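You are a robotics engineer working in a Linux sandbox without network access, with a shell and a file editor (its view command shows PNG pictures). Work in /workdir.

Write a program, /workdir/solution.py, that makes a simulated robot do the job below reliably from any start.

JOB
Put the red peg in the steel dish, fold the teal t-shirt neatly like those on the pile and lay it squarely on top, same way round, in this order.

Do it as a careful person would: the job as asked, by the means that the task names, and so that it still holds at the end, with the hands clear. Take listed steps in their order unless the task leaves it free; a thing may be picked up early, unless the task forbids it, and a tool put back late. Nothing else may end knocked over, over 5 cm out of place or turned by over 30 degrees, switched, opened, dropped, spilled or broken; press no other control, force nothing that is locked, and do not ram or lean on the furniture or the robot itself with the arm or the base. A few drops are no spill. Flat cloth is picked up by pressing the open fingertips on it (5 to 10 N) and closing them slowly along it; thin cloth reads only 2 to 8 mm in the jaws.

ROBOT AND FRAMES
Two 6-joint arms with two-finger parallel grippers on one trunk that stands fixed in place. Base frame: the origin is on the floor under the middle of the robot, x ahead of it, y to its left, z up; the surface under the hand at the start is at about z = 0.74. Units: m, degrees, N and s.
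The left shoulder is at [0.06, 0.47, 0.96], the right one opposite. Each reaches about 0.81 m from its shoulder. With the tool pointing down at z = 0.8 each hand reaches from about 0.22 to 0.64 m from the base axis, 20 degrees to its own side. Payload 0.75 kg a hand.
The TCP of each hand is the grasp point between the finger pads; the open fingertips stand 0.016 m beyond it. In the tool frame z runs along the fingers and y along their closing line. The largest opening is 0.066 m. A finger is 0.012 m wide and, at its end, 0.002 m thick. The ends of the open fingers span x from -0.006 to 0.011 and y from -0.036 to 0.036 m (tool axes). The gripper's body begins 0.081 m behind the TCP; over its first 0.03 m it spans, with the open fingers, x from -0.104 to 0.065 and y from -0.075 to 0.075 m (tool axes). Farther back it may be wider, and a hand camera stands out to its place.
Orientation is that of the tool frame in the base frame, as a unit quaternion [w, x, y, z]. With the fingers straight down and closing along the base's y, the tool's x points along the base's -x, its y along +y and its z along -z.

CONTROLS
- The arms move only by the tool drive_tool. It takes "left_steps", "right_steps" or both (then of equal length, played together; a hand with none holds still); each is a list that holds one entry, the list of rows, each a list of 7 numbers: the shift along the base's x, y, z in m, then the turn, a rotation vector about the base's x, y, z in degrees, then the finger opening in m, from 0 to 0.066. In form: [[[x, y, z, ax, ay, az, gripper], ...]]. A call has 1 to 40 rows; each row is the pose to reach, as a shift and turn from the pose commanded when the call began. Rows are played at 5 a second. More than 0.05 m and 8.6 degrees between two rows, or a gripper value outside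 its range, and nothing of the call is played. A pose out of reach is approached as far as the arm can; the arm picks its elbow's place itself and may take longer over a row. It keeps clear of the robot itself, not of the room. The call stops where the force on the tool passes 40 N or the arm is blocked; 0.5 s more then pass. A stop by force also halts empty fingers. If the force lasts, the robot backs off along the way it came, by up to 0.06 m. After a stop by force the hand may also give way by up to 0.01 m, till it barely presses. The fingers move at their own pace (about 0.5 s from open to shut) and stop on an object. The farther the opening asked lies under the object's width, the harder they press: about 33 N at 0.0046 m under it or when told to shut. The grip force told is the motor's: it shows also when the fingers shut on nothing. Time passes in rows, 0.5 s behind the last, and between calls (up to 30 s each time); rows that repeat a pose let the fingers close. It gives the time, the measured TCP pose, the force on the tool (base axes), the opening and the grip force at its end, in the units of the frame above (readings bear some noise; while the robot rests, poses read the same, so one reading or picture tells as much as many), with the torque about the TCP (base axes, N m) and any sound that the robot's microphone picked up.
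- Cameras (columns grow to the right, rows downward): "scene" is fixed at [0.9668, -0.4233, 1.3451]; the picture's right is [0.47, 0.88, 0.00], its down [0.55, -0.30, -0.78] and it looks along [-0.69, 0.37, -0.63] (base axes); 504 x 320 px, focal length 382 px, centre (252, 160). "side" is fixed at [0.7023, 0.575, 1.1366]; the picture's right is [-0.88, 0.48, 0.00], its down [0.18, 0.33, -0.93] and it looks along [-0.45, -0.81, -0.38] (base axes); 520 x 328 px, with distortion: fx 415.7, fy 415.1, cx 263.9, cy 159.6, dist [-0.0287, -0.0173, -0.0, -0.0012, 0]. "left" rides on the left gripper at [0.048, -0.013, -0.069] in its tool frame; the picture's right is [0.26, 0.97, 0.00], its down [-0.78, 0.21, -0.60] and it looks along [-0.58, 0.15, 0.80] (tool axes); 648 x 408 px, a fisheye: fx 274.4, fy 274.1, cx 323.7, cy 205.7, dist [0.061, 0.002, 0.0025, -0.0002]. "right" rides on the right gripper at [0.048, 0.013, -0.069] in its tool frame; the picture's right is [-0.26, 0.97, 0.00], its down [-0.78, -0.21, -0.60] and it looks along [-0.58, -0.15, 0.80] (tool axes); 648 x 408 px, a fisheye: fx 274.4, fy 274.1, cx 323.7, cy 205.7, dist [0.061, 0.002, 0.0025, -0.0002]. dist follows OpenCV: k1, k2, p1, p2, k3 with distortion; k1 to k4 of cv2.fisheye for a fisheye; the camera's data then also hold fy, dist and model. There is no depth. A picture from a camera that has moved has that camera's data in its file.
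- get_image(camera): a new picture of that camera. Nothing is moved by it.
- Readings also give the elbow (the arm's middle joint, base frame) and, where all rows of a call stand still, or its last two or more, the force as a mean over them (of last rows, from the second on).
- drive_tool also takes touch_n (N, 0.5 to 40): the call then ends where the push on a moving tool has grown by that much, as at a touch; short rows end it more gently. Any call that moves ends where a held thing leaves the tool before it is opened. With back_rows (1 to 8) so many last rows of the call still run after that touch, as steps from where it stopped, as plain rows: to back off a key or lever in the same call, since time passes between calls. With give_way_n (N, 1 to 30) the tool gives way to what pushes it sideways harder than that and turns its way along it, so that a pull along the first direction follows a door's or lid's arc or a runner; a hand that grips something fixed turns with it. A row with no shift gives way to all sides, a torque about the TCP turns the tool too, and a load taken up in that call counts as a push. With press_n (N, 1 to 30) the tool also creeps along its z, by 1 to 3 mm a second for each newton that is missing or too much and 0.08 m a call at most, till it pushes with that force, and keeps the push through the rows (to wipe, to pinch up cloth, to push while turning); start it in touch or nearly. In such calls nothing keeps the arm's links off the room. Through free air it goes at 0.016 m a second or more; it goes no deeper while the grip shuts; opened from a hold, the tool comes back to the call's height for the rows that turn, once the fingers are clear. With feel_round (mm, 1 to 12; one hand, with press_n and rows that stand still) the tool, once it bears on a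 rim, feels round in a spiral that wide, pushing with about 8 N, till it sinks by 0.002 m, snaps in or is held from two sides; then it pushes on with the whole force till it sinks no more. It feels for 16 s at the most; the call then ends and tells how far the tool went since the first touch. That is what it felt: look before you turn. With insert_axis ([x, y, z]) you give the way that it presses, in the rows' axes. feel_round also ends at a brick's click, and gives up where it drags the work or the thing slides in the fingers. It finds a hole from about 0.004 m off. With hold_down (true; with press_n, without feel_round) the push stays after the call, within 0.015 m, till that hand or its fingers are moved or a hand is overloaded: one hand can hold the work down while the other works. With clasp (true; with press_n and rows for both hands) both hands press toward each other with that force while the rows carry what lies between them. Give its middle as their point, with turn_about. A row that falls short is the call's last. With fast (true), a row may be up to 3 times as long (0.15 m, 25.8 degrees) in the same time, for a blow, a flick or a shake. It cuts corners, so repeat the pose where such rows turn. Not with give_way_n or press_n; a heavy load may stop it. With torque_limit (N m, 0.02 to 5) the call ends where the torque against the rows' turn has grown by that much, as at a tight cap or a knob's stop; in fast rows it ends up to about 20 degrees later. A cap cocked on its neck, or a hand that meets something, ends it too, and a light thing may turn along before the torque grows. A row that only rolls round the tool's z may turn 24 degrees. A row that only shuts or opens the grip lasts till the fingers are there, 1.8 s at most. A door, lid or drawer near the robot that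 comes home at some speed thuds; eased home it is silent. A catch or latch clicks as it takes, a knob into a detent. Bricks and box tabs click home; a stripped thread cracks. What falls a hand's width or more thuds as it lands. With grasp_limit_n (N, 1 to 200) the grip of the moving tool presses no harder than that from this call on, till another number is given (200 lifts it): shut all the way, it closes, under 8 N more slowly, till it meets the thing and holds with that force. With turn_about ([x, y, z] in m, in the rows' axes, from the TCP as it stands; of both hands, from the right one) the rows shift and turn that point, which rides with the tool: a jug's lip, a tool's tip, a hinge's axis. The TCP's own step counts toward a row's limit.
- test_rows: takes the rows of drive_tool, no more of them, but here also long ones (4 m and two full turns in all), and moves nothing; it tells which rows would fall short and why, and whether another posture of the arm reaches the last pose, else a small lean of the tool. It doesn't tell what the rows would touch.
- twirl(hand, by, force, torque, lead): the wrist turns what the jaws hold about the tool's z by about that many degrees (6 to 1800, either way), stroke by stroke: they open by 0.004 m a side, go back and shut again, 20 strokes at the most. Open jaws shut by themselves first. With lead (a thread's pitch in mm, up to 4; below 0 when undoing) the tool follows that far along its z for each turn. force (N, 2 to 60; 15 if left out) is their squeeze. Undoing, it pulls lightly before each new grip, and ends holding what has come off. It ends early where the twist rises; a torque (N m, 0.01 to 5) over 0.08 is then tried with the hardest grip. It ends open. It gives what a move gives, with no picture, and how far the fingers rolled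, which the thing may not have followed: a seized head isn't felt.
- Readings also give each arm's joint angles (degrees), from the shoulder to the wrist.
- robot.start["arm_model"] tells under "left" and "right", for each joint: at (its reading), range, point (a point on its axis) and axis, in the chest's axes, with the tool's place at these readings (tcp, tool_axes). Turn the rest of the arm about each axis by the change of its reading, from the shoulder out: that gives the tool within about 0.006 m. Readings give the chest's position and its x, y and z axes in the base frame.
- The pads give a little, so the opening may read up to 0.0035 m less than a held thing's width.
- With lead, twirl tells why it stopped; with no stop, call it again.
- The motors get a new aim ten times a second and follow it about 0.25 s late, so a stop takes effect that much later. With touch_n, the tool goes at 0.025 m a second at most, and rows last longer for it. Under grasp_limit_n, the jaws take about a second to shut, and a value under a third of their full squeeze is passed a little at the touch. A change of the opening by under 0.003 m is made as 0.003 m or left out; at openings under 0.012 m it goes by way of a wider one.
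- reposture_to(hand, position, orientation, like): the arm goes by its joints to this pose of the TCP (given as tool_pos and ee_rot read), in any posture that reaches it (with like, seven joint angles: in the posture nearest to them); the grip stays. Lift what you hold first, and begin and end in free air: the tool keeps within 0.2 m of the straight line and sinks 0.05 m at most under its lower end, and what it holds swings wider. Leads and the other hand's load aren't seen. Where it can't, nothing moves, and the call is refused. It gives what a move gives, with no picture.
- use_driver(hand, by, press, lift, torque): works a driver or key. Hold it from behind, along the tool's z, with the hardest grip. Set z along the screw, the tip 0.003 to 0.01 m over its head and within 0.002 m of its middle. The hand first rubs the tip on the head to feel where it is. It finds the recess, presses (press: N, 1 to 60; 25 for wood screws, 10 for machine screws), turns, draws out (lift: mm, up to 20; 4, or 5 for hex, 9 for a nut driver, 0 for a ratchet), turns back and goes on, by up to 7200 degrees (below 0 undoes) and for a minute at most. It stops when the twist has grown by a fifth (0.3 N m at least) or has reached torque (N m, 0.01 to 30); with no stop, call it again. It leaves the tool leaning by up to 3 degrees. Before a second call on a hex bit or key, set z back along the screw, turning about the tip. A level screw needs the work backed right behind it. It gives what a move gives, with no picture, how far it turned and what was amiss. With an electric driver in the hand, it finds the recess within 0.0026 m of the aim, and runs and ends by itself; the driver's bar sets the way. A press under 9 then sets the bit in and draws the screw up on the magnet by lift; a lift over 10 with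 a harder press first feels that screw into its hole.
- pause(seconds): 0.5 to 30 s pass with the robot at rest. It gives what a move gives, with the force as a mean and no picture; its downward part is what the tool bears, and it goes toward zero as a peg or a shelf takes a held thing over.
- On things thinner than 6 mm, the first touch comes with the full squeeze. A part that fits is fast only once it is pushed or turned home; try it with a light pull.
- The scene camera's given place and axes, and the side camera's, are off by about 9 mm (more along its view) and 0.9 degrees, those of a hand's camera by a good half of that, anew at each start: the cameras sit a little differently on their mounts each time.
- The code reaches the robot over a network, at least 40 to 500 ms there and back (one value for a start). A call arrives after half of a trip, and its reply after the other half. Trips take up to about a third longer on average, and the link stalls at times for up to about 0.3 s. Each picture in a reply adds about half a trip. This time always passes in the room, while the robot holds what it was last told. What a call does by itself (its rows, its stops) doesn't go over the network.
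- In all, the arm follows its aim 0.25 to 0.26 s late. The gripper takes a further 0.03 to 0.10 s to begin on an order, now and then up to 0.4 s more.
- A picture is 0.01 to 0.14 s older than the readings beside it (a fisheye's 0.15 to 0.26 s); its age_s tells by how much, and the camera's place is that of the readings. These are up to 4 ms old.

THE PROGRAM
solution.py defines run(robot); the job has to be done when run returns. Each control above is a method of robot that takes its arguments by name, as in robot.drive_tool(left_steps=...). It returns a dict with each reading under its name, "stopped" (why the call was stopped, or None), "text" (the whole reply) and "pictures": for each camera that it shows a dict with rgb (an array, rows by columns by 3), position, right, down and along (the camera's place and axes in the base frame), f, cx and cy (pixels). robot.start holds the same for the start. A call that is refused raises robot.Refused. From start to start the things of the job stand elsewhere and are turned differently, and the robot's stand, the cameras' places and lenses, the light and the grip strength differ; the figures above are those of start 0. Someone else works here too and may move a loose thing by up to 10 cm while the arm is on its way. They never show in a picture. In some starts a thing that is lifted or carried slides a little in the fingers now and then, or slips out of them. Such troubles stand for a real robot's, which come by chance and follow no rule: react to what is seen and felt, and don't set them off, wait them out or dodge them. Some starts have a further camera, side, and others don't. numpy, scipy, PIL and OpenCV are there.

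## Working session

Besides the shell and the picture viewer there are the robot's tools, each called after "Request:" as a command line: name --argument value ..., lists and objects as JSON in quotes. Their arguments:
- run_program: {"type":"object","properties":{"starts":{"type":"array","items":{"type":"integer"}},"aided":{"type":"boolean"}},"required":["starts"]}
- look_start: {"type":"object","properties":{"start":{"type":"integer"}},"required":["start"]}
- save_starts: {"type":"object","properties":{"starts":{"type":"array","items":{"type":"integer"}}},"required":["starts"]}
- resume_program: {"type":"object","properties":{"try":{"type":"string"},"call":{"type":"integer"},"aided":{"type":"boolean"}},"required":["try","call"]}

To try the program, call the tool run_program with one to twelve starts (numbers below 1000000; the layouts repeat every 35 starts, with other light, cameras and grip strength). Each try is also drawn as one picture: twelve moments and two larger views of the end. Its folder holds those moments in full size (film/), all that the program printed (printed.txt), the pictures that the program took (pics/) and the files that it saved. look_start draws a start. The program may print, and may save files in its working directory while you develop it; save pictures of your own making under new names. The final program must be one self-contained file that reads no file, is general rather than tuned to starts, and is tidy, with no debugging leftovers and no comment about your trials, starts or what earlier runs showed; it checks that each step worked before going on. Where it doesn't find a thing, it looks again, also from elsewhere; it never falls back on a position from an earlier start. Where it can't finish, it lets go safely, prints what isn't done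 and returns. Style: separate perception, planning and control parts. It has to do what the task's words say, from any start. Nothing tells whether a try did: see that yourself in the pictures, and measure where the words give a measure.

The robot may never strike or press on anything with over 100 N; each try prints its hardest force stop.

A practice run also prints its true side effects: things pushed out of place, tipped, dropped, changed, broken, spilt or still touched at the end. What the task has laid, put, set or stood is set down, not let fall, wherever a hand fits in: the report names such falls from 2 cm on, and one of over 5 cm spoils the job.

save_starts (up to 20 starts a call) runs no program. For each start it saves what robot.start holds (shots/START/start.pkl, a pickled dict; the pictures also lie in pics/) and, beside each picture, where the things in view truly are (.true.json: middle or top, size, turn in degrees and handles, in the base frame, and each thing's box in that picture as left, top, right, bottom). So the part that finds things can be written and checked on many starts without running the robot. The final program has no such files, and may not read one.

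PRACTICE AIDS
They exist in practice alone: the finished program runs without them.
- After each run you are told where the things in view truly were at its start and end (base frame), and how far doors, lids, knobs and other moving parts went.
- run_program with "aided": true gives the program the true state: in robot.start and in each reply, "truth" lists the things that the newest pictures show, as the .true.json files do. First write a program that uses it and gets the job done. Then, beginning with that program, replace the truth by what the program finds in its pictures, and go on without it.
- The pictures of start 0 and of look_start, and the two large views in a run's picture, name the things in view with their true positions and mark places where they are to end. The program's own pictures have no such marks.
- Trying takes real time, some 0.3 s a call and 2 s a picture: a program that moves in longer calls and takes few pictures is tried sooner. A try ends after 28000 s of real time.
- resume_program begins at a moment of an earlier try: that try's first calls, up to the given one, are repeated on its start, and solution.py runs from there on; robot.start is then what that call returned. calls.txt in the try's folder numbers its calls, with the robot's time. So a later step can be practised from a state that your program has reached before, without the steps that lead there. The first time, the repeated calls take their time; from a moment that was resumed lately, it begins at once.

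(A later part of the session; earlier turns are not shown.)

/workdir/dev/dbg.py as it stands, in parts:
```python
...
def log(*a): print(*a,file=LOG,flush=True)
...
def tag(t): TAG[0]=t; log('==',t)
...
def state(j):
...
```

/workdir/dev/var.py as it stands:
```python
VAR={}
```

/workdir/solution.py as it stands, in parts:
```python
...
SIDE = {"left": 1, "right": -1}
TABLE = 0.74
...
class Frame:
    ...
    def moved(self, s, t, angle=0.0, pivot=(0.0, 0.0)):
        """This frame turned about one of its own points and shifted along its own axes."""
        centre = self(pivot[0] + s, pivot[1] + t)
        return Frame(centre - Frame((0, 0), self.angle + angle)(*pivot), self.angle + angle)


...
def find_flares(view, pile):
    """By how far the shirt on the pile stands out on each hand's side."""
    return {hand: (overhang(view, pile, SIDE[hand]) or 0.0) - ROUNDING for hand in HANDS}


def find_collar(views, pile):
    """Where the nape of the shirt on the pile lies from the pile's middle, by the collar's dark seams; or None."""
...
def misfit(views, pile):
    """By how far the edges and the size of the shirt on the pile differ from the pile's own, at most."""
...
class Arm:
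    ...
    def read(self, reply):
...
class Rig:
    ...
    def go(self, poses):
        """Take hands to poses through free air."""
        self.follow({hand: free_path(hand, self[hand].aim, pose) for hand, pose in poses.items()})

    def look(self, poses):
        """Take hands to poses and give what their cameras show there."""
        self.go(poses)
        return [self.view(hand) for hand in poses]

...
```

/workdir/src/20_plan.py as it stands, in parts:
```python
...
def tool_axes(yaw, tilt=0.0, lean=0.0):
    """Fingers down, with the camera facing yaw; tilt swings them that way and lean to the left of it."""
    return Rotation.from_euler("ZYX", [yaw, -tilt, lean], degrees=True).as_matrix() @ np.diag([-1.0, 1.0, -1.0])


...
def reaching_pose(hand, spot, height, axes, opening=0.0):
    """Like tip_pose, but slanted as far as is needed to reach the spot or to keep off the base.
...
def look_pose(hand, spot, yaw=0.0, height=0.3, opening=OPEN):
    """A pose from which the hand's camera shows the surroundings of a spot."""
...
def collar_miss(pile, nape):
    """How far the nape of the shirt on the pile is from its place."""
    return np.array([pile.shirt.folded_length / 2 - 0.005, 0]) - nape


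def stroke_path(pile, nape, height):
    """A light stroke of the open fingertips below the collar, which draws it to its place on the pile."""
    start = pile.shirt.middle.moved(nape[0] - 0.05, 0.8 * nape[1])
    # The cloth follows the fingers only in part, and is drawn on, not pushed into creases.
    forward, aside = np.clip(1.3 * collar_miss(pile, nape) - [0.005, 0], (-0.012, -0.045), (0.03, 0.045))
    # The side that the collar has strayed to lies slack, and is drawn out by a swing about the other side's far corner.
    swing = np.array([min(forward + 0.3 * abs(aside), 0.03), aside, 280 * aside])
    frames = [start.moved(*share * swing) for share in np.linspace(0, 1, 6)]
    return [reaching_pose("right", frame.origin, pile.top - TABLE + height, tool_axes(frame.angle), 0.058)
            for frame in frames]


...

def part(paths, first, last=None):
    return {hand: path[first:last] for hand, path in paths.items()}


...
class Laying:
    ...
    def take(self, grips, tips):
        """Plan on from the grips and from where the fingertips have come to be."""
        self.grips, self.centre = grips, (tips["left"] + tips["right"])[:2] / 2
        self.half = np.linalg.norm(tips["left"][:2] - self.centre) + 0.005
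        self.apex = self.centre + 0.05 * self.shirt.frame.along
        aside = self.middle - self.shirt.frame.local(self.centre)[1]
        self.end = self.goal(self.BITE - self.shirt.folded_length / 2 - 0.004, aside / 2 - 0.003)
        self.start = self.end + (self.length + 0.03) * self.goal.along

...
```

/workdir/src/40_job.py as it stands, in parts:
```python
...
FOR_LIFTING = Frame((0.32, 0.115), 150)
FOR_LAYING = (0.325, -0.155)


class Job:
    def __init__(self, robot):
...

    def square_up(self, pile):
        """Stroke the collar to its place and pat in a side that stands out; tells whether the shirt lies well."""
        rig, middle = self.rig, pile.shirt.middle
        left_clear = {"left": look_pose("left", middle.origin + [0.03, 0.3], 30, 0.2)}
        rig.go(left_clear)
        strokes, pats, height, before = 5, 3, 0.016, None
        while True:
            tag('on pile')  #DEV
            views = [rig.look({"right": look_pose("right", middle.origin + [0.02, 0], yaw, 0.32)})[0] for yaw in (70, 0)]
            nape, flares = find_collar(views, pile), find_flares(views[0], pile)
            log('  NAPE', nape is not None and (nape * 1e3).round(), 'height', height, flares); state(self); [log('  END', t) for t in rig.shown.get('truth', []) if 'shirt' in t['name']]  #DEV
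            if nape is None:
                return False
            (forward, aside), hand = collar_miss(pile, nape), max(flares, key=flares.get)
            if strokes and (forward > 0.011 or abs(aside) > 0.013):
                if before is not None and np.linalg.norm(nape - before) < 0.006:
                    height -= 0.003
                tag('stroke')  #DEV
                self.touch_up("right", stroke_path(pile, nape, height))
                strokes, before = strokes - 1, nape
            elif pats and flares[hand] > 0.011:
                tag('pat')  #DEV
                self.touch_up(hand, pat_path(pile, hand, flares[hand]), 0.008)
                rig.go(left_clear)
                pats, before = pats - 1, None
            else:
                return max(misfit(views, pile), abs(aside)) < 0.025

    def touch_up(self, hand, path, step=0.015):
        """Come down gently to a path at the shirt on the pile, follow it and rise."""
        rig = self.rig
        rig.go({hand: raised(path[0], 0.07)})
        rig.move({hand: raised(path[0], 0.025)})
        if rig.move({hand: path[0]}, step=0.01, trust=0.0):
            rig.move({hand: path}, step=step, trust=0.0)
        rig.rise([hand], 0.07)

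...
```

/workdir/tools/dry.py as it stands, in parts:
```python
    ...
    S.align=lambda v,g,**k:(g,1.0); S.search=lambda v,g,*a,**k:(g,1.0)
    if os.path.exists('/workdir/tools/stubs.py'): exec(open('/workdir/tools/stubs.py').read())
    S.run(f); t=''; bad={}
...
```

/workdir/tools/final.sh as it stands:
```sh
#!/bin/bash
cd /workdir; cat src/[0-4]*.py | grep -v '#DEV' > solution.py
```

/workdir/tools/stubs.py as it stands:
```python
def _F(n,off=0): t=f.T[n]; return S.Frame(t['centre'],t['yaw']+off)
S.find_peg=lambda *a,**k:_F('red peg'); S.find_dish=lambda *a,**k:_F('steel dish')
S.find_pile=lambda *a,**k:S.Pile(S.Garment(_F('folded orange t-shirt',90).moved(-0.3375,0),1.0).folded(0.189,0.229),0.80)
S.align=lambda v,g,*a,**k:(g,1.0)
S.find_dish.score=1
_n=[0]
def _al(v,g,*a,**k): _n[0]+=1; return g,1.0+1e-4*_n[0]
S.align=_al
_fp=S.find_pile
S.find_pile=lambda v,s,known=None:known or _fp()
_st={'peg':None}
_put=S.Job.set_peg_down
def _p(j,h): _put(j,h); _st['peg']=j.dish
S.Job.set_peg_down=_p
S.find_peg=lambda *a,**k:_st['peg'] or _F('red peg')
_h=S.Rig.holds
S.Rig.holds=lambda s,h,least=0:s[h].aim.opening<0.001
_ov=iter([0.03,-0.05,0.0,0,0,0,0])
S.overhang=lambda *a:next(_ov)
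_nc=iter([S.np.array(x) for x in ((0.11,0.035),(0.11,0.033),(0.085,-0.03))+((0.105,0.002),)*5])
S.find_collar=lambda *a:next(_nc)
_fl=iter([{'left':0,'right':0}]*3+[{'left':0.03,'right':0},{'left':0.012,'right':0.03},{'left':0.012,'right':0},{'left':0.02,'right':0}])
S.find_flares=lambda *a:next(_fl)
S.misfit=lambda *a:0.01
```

View /workdir/viz/m2.png

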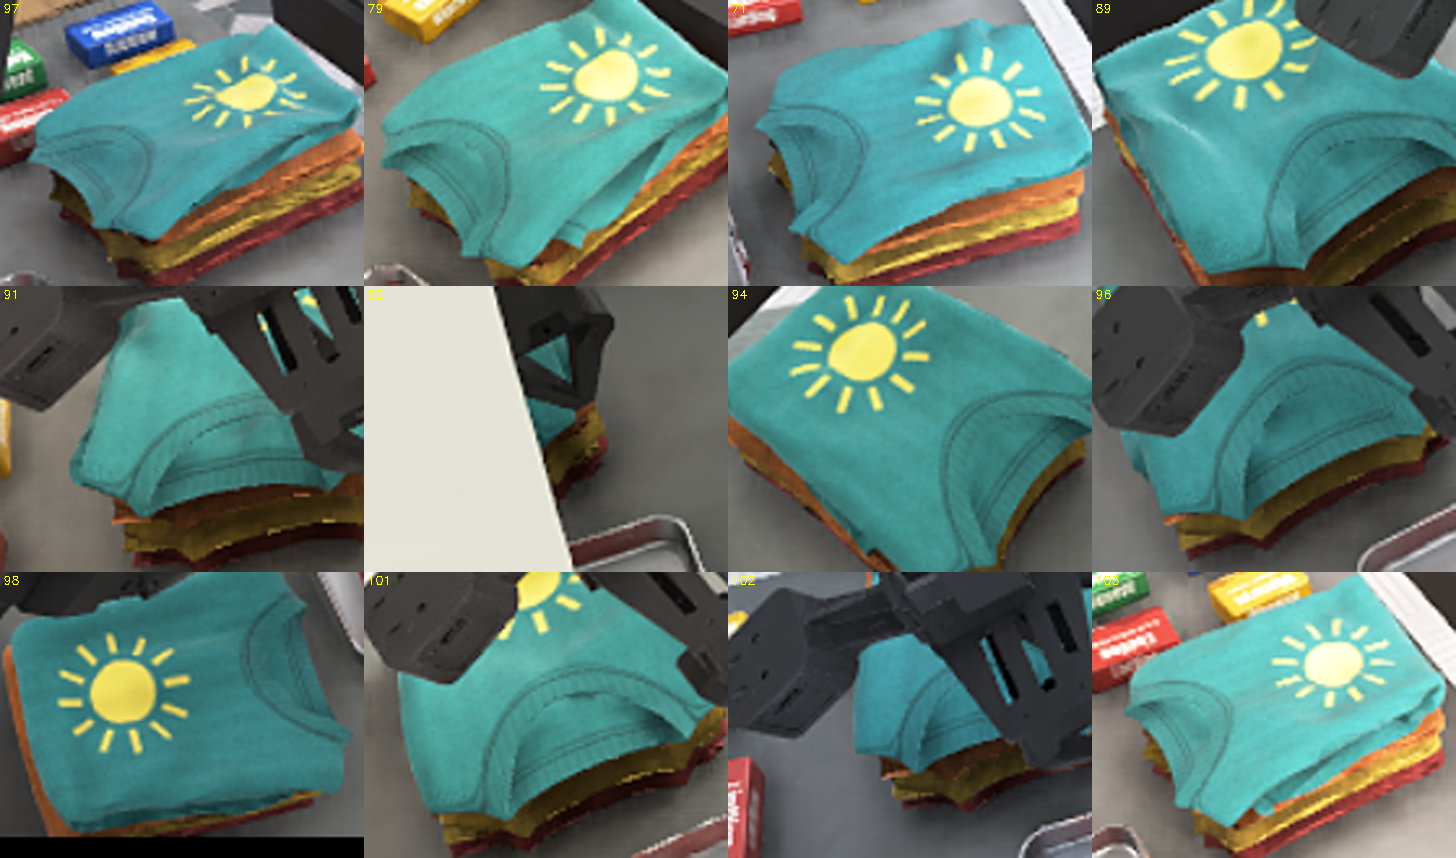

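View /workdir/viz/m1.png

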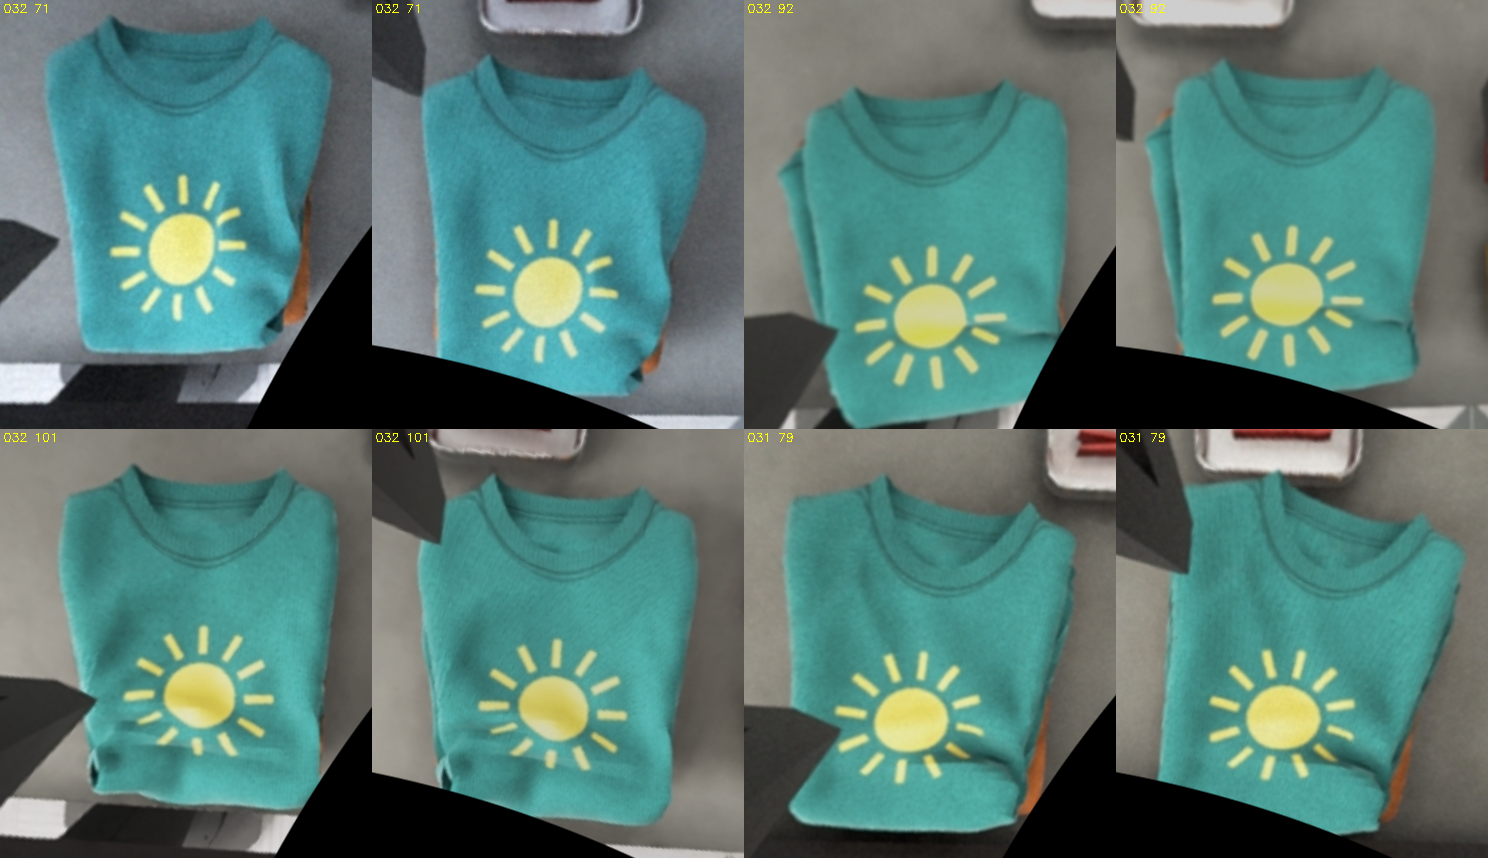

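```bash
cd /workdir && rm -rf src_old32 && cp -r src src_old32 && python3 - <<'EOF'
def sub(f,a,b):
    s=open(f).read(); assert s.count(a)==1,(f,a[:50],s.count(a)); open(f,'w').write(s.replace(a,b))
P,J='src/20_plan.py','src/40_job.py'
s=open(P).read(); i=s.index('def stroke_path'); j=s.index('def part(')
open(P,'w').write(s[:i]+'''def stroke_path(pile, start, change, height, opening):
    """A light stroke of the right fingertips on the pile, from a spot by a shift and a turn, all in the pile's frame."""
    frames = [pile.shirt.middle.moved(*start).moved(*share * np.array(change)) for share in np.linspace(0, 1, 6)]
    return [reaching_pose("right", frame.origin, pile.top - TABLE + height, tool_axes(frame.angle), opening)
            for frame in frames]


def smoothing_path(pile, nape, side, height):
    """A stroke toward one shoulder, which draws out the slack that a pinch leaves near the fold."""
    forward, aside = collar_miss(pile, nape)
    length = np.clip(forward + 0.014 - 0.25 * side * aside, 0.004, 0.024)
    return stroke_path(pile, nape * [1, 0.8] + [-0.055, 0.05 * side], (length, 0, 0), height, 0.04)


def centring_path(pile, nape, height):
    """A stroke below the collar, which draws it to its place on the pile."""
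    # The cloth follows the fingers only in part, and is drawn on, not pushed into creases.
    forward, aside = np.clip(1.3 * collar_miss(pile, nape) - [0.005, 0], (-0.012, -0.045), (0.03, 0.045))
    # The side that the collar has strayed to lies slack, and is drawn out by a swing about the other side's far corner.
    swing = (min(forward + 0.3 * abs(aside), 0.03), aside, 280 * aside)
    return stroke_path(pile, nape * [1, 0.8] - [0.05, 0], swing, height, 0.058)


def pat_path(pile, hand, flare, deeper):
    """The open fingers' way up and in against a side that stands out by flare near the collar, and back."""
    middle, side, inmost = pile.shirt.middle, SIDE[hand], (0.004 - deeper, 0.009 + deeper / 4)
    places = ((flare + 0.028, -0.012), (0.016, -0.002), (0.006, 0.008), inmost, inmost, (0.035, inmost[1]))
    return [reaching_pose(hand, middle(0.055, side * (pile.shirt.width / 2 + out)), pile.top - TABLE + up,
                          tool_axes(middle.angle - 90 * side, 26), 0.05) for out, up in places]


'''+s[j:])
sub(P,"self.shirt.folded_length / 2 - 0.004, aside / 2 - 0.003)","self.shirt.folded_length / 2 - 0.008, aside / 2 - 0.002)")
sub(J,'''FOR_LAYING = (0.325, -0.155)
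''','''FOR_LAYING = (0.325, -0.155)
# The pats that a side of the shirt on the pile may get: from what flare on, and how much deeper than the first.
PATS = ((0.011, 0.0), (0.013, 0.007), (0.016, 0.012))
''')
s=open(J).read(); i=s.index('    def square_up'); j=s.index('    def touch_up')
open(J,'w').write(s[:i]+'''    def square_up(self, pile):
        """Smooth the shirt on the pile, stroke its collar into place and pat in its sides; tells whether it lies well."""
        rig, middle = self.rig, pile.shirt.middle
        left_clear = {"left": look_pose("left", middle.origin + [0.03, 0.3], 30, 0.2)}
        rig.go(left_clear)
        smoothed, strokes, pats, height, before = False, 5, list(PATS), 0.016, None
        while True:
            tag('on pile')  #DEV
            views = [rig.look({"right": look_pose("right", middle.origin + [0.02, 0], yaw, 0.32)})[0] for yaw in (70, 0)]
            nape, flares = find_collar(views, pile), find_flares(views[0], pile)
            log('  NAPE', nape is not None and (nape * 1e3).round(), 'height', height, flares); state(self); [log('  END', t) for t in rig.shown.get('truth', []) if 'shirt' in t['name']]  #DEV
            if nape is None:
                return False
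            (forward, aside), hand = collar_miss(pile, nape), max(flares, key=flares.get)
            if not smoothed:
                tag('smooth')  #DEV
                for side in SIDE.values():
                    self.touch_up("right", smoothing_path(pile, nape, side, height))
                smoothed = True
            elif strokes and (forward > 0.011 or abs(aside) > 0.013):
                if before is not None and np.linalg.norm(nape - before) < 0.006:
                    height -= 0.003
                tag('stroke')  #DEV
                self.touch_up("right", centring_path(pile, nape, height))
                strokes, before = strokes - 1, nape
            elif pats and flares[hand] > pats[0][0]:
                tag('pat')  #DEV
                self.touch_up(hand, pat_path(pile, hand, flares[hand], pats.pop(0)[1]), 0.008)
                rig.go(left_clear)
                before = None
            else:
                return max(misfit(views, pile), abs(aside)) < 0.025

'''+s[j:])
s=open('tools/stubs.py').read()
s=s.replace("((0.11,0.035),(0.11,0.033)","((0.1,0.02),(0.11,0.035),(0.11,0.033)").replace("'right':0}]*3+","'right':0}]*4+").replace("{'left':0.012,'right':0},","{'left':0.018,'right':0},")
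open('tools/stubs.py','w').write(s)
EOF
tools/mk.sh dev/var.py && python3 tools/dry.py 0,12,9,23 && grep -A12 "== smooth" /tmp/log.txt | cut -c1-70; grep "^==" /tmp/log.txt | tail -22 | tr '\n' ' '; tools/final.sh && cp solution.py final_v5.py && python3 -m py_compile solution.py && awk 'length>125' solution.py | wc -l
```

```text
Done.
start 0 clock 411
Done.
start 12 clock 411
Done.
start 9 clock 409
Done.
start 23 clock 408
== smooth
t=246.8 right tip [ 0.371 -0.09   0.89 ] err [-0. -0.  4.] dR [0. 0. 0
t=247.8 right tip [ 0.371 -0.09   0.843] err [-0. -0.  2.] dR [0. 0. 0
t=249.0 right tip [ 0.371 -0.09   0.817] err [-0. -0.  1.] dR [0. 0. 0
t=250.8 right tip [ 0.395 -0.09   0.817] err [-0. -0.  1.] dR [0. 0. 0
t=252.0 right tip [ 0.395 -0.09   0.887] err [-0. -0.  1.] dR [0. 0. 0
t=253.8 right tip [ 0.369 -0.19   0.882] err [-0. -0. -4.] dR [0. 0. 0
t=254.8 right tip [ 0.369 -0.19   0.839] err [-0. -0. -2.] dR [0. 0. 0
t=256.0 right tip [ 0.369 -0.19   0.815] err [-0. -0. -1.] dR [0. 0. 0
t=257.8 right tip [ 0.388 -0.19   0.816] err [-0. -0. -0.] dR [0. 0. 0
t=259.0 right tip [ 0.388 -0.19   0.886] err [-0. -0. -0.] dR [0. 0. 0
== on pile
t=262.0 right tip [ 0.34 -0.17  1.06] err [-0. -0. -1.] dR [-0. -0. -0
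== laying == over == laying == on pile == smooth == on pile == stroke == on pile == stroke == on pile == stroke == on pile == pat == on pile == pat == on pile == pat == on pile == return == end == endside == peg check 0
```

```bash
cd /workdir && cmp solution.py final_v5.py && wc -l solution.py && python3 -m py_compile solution.py && echo ok
```

```text
1700 solution.py
ok
```

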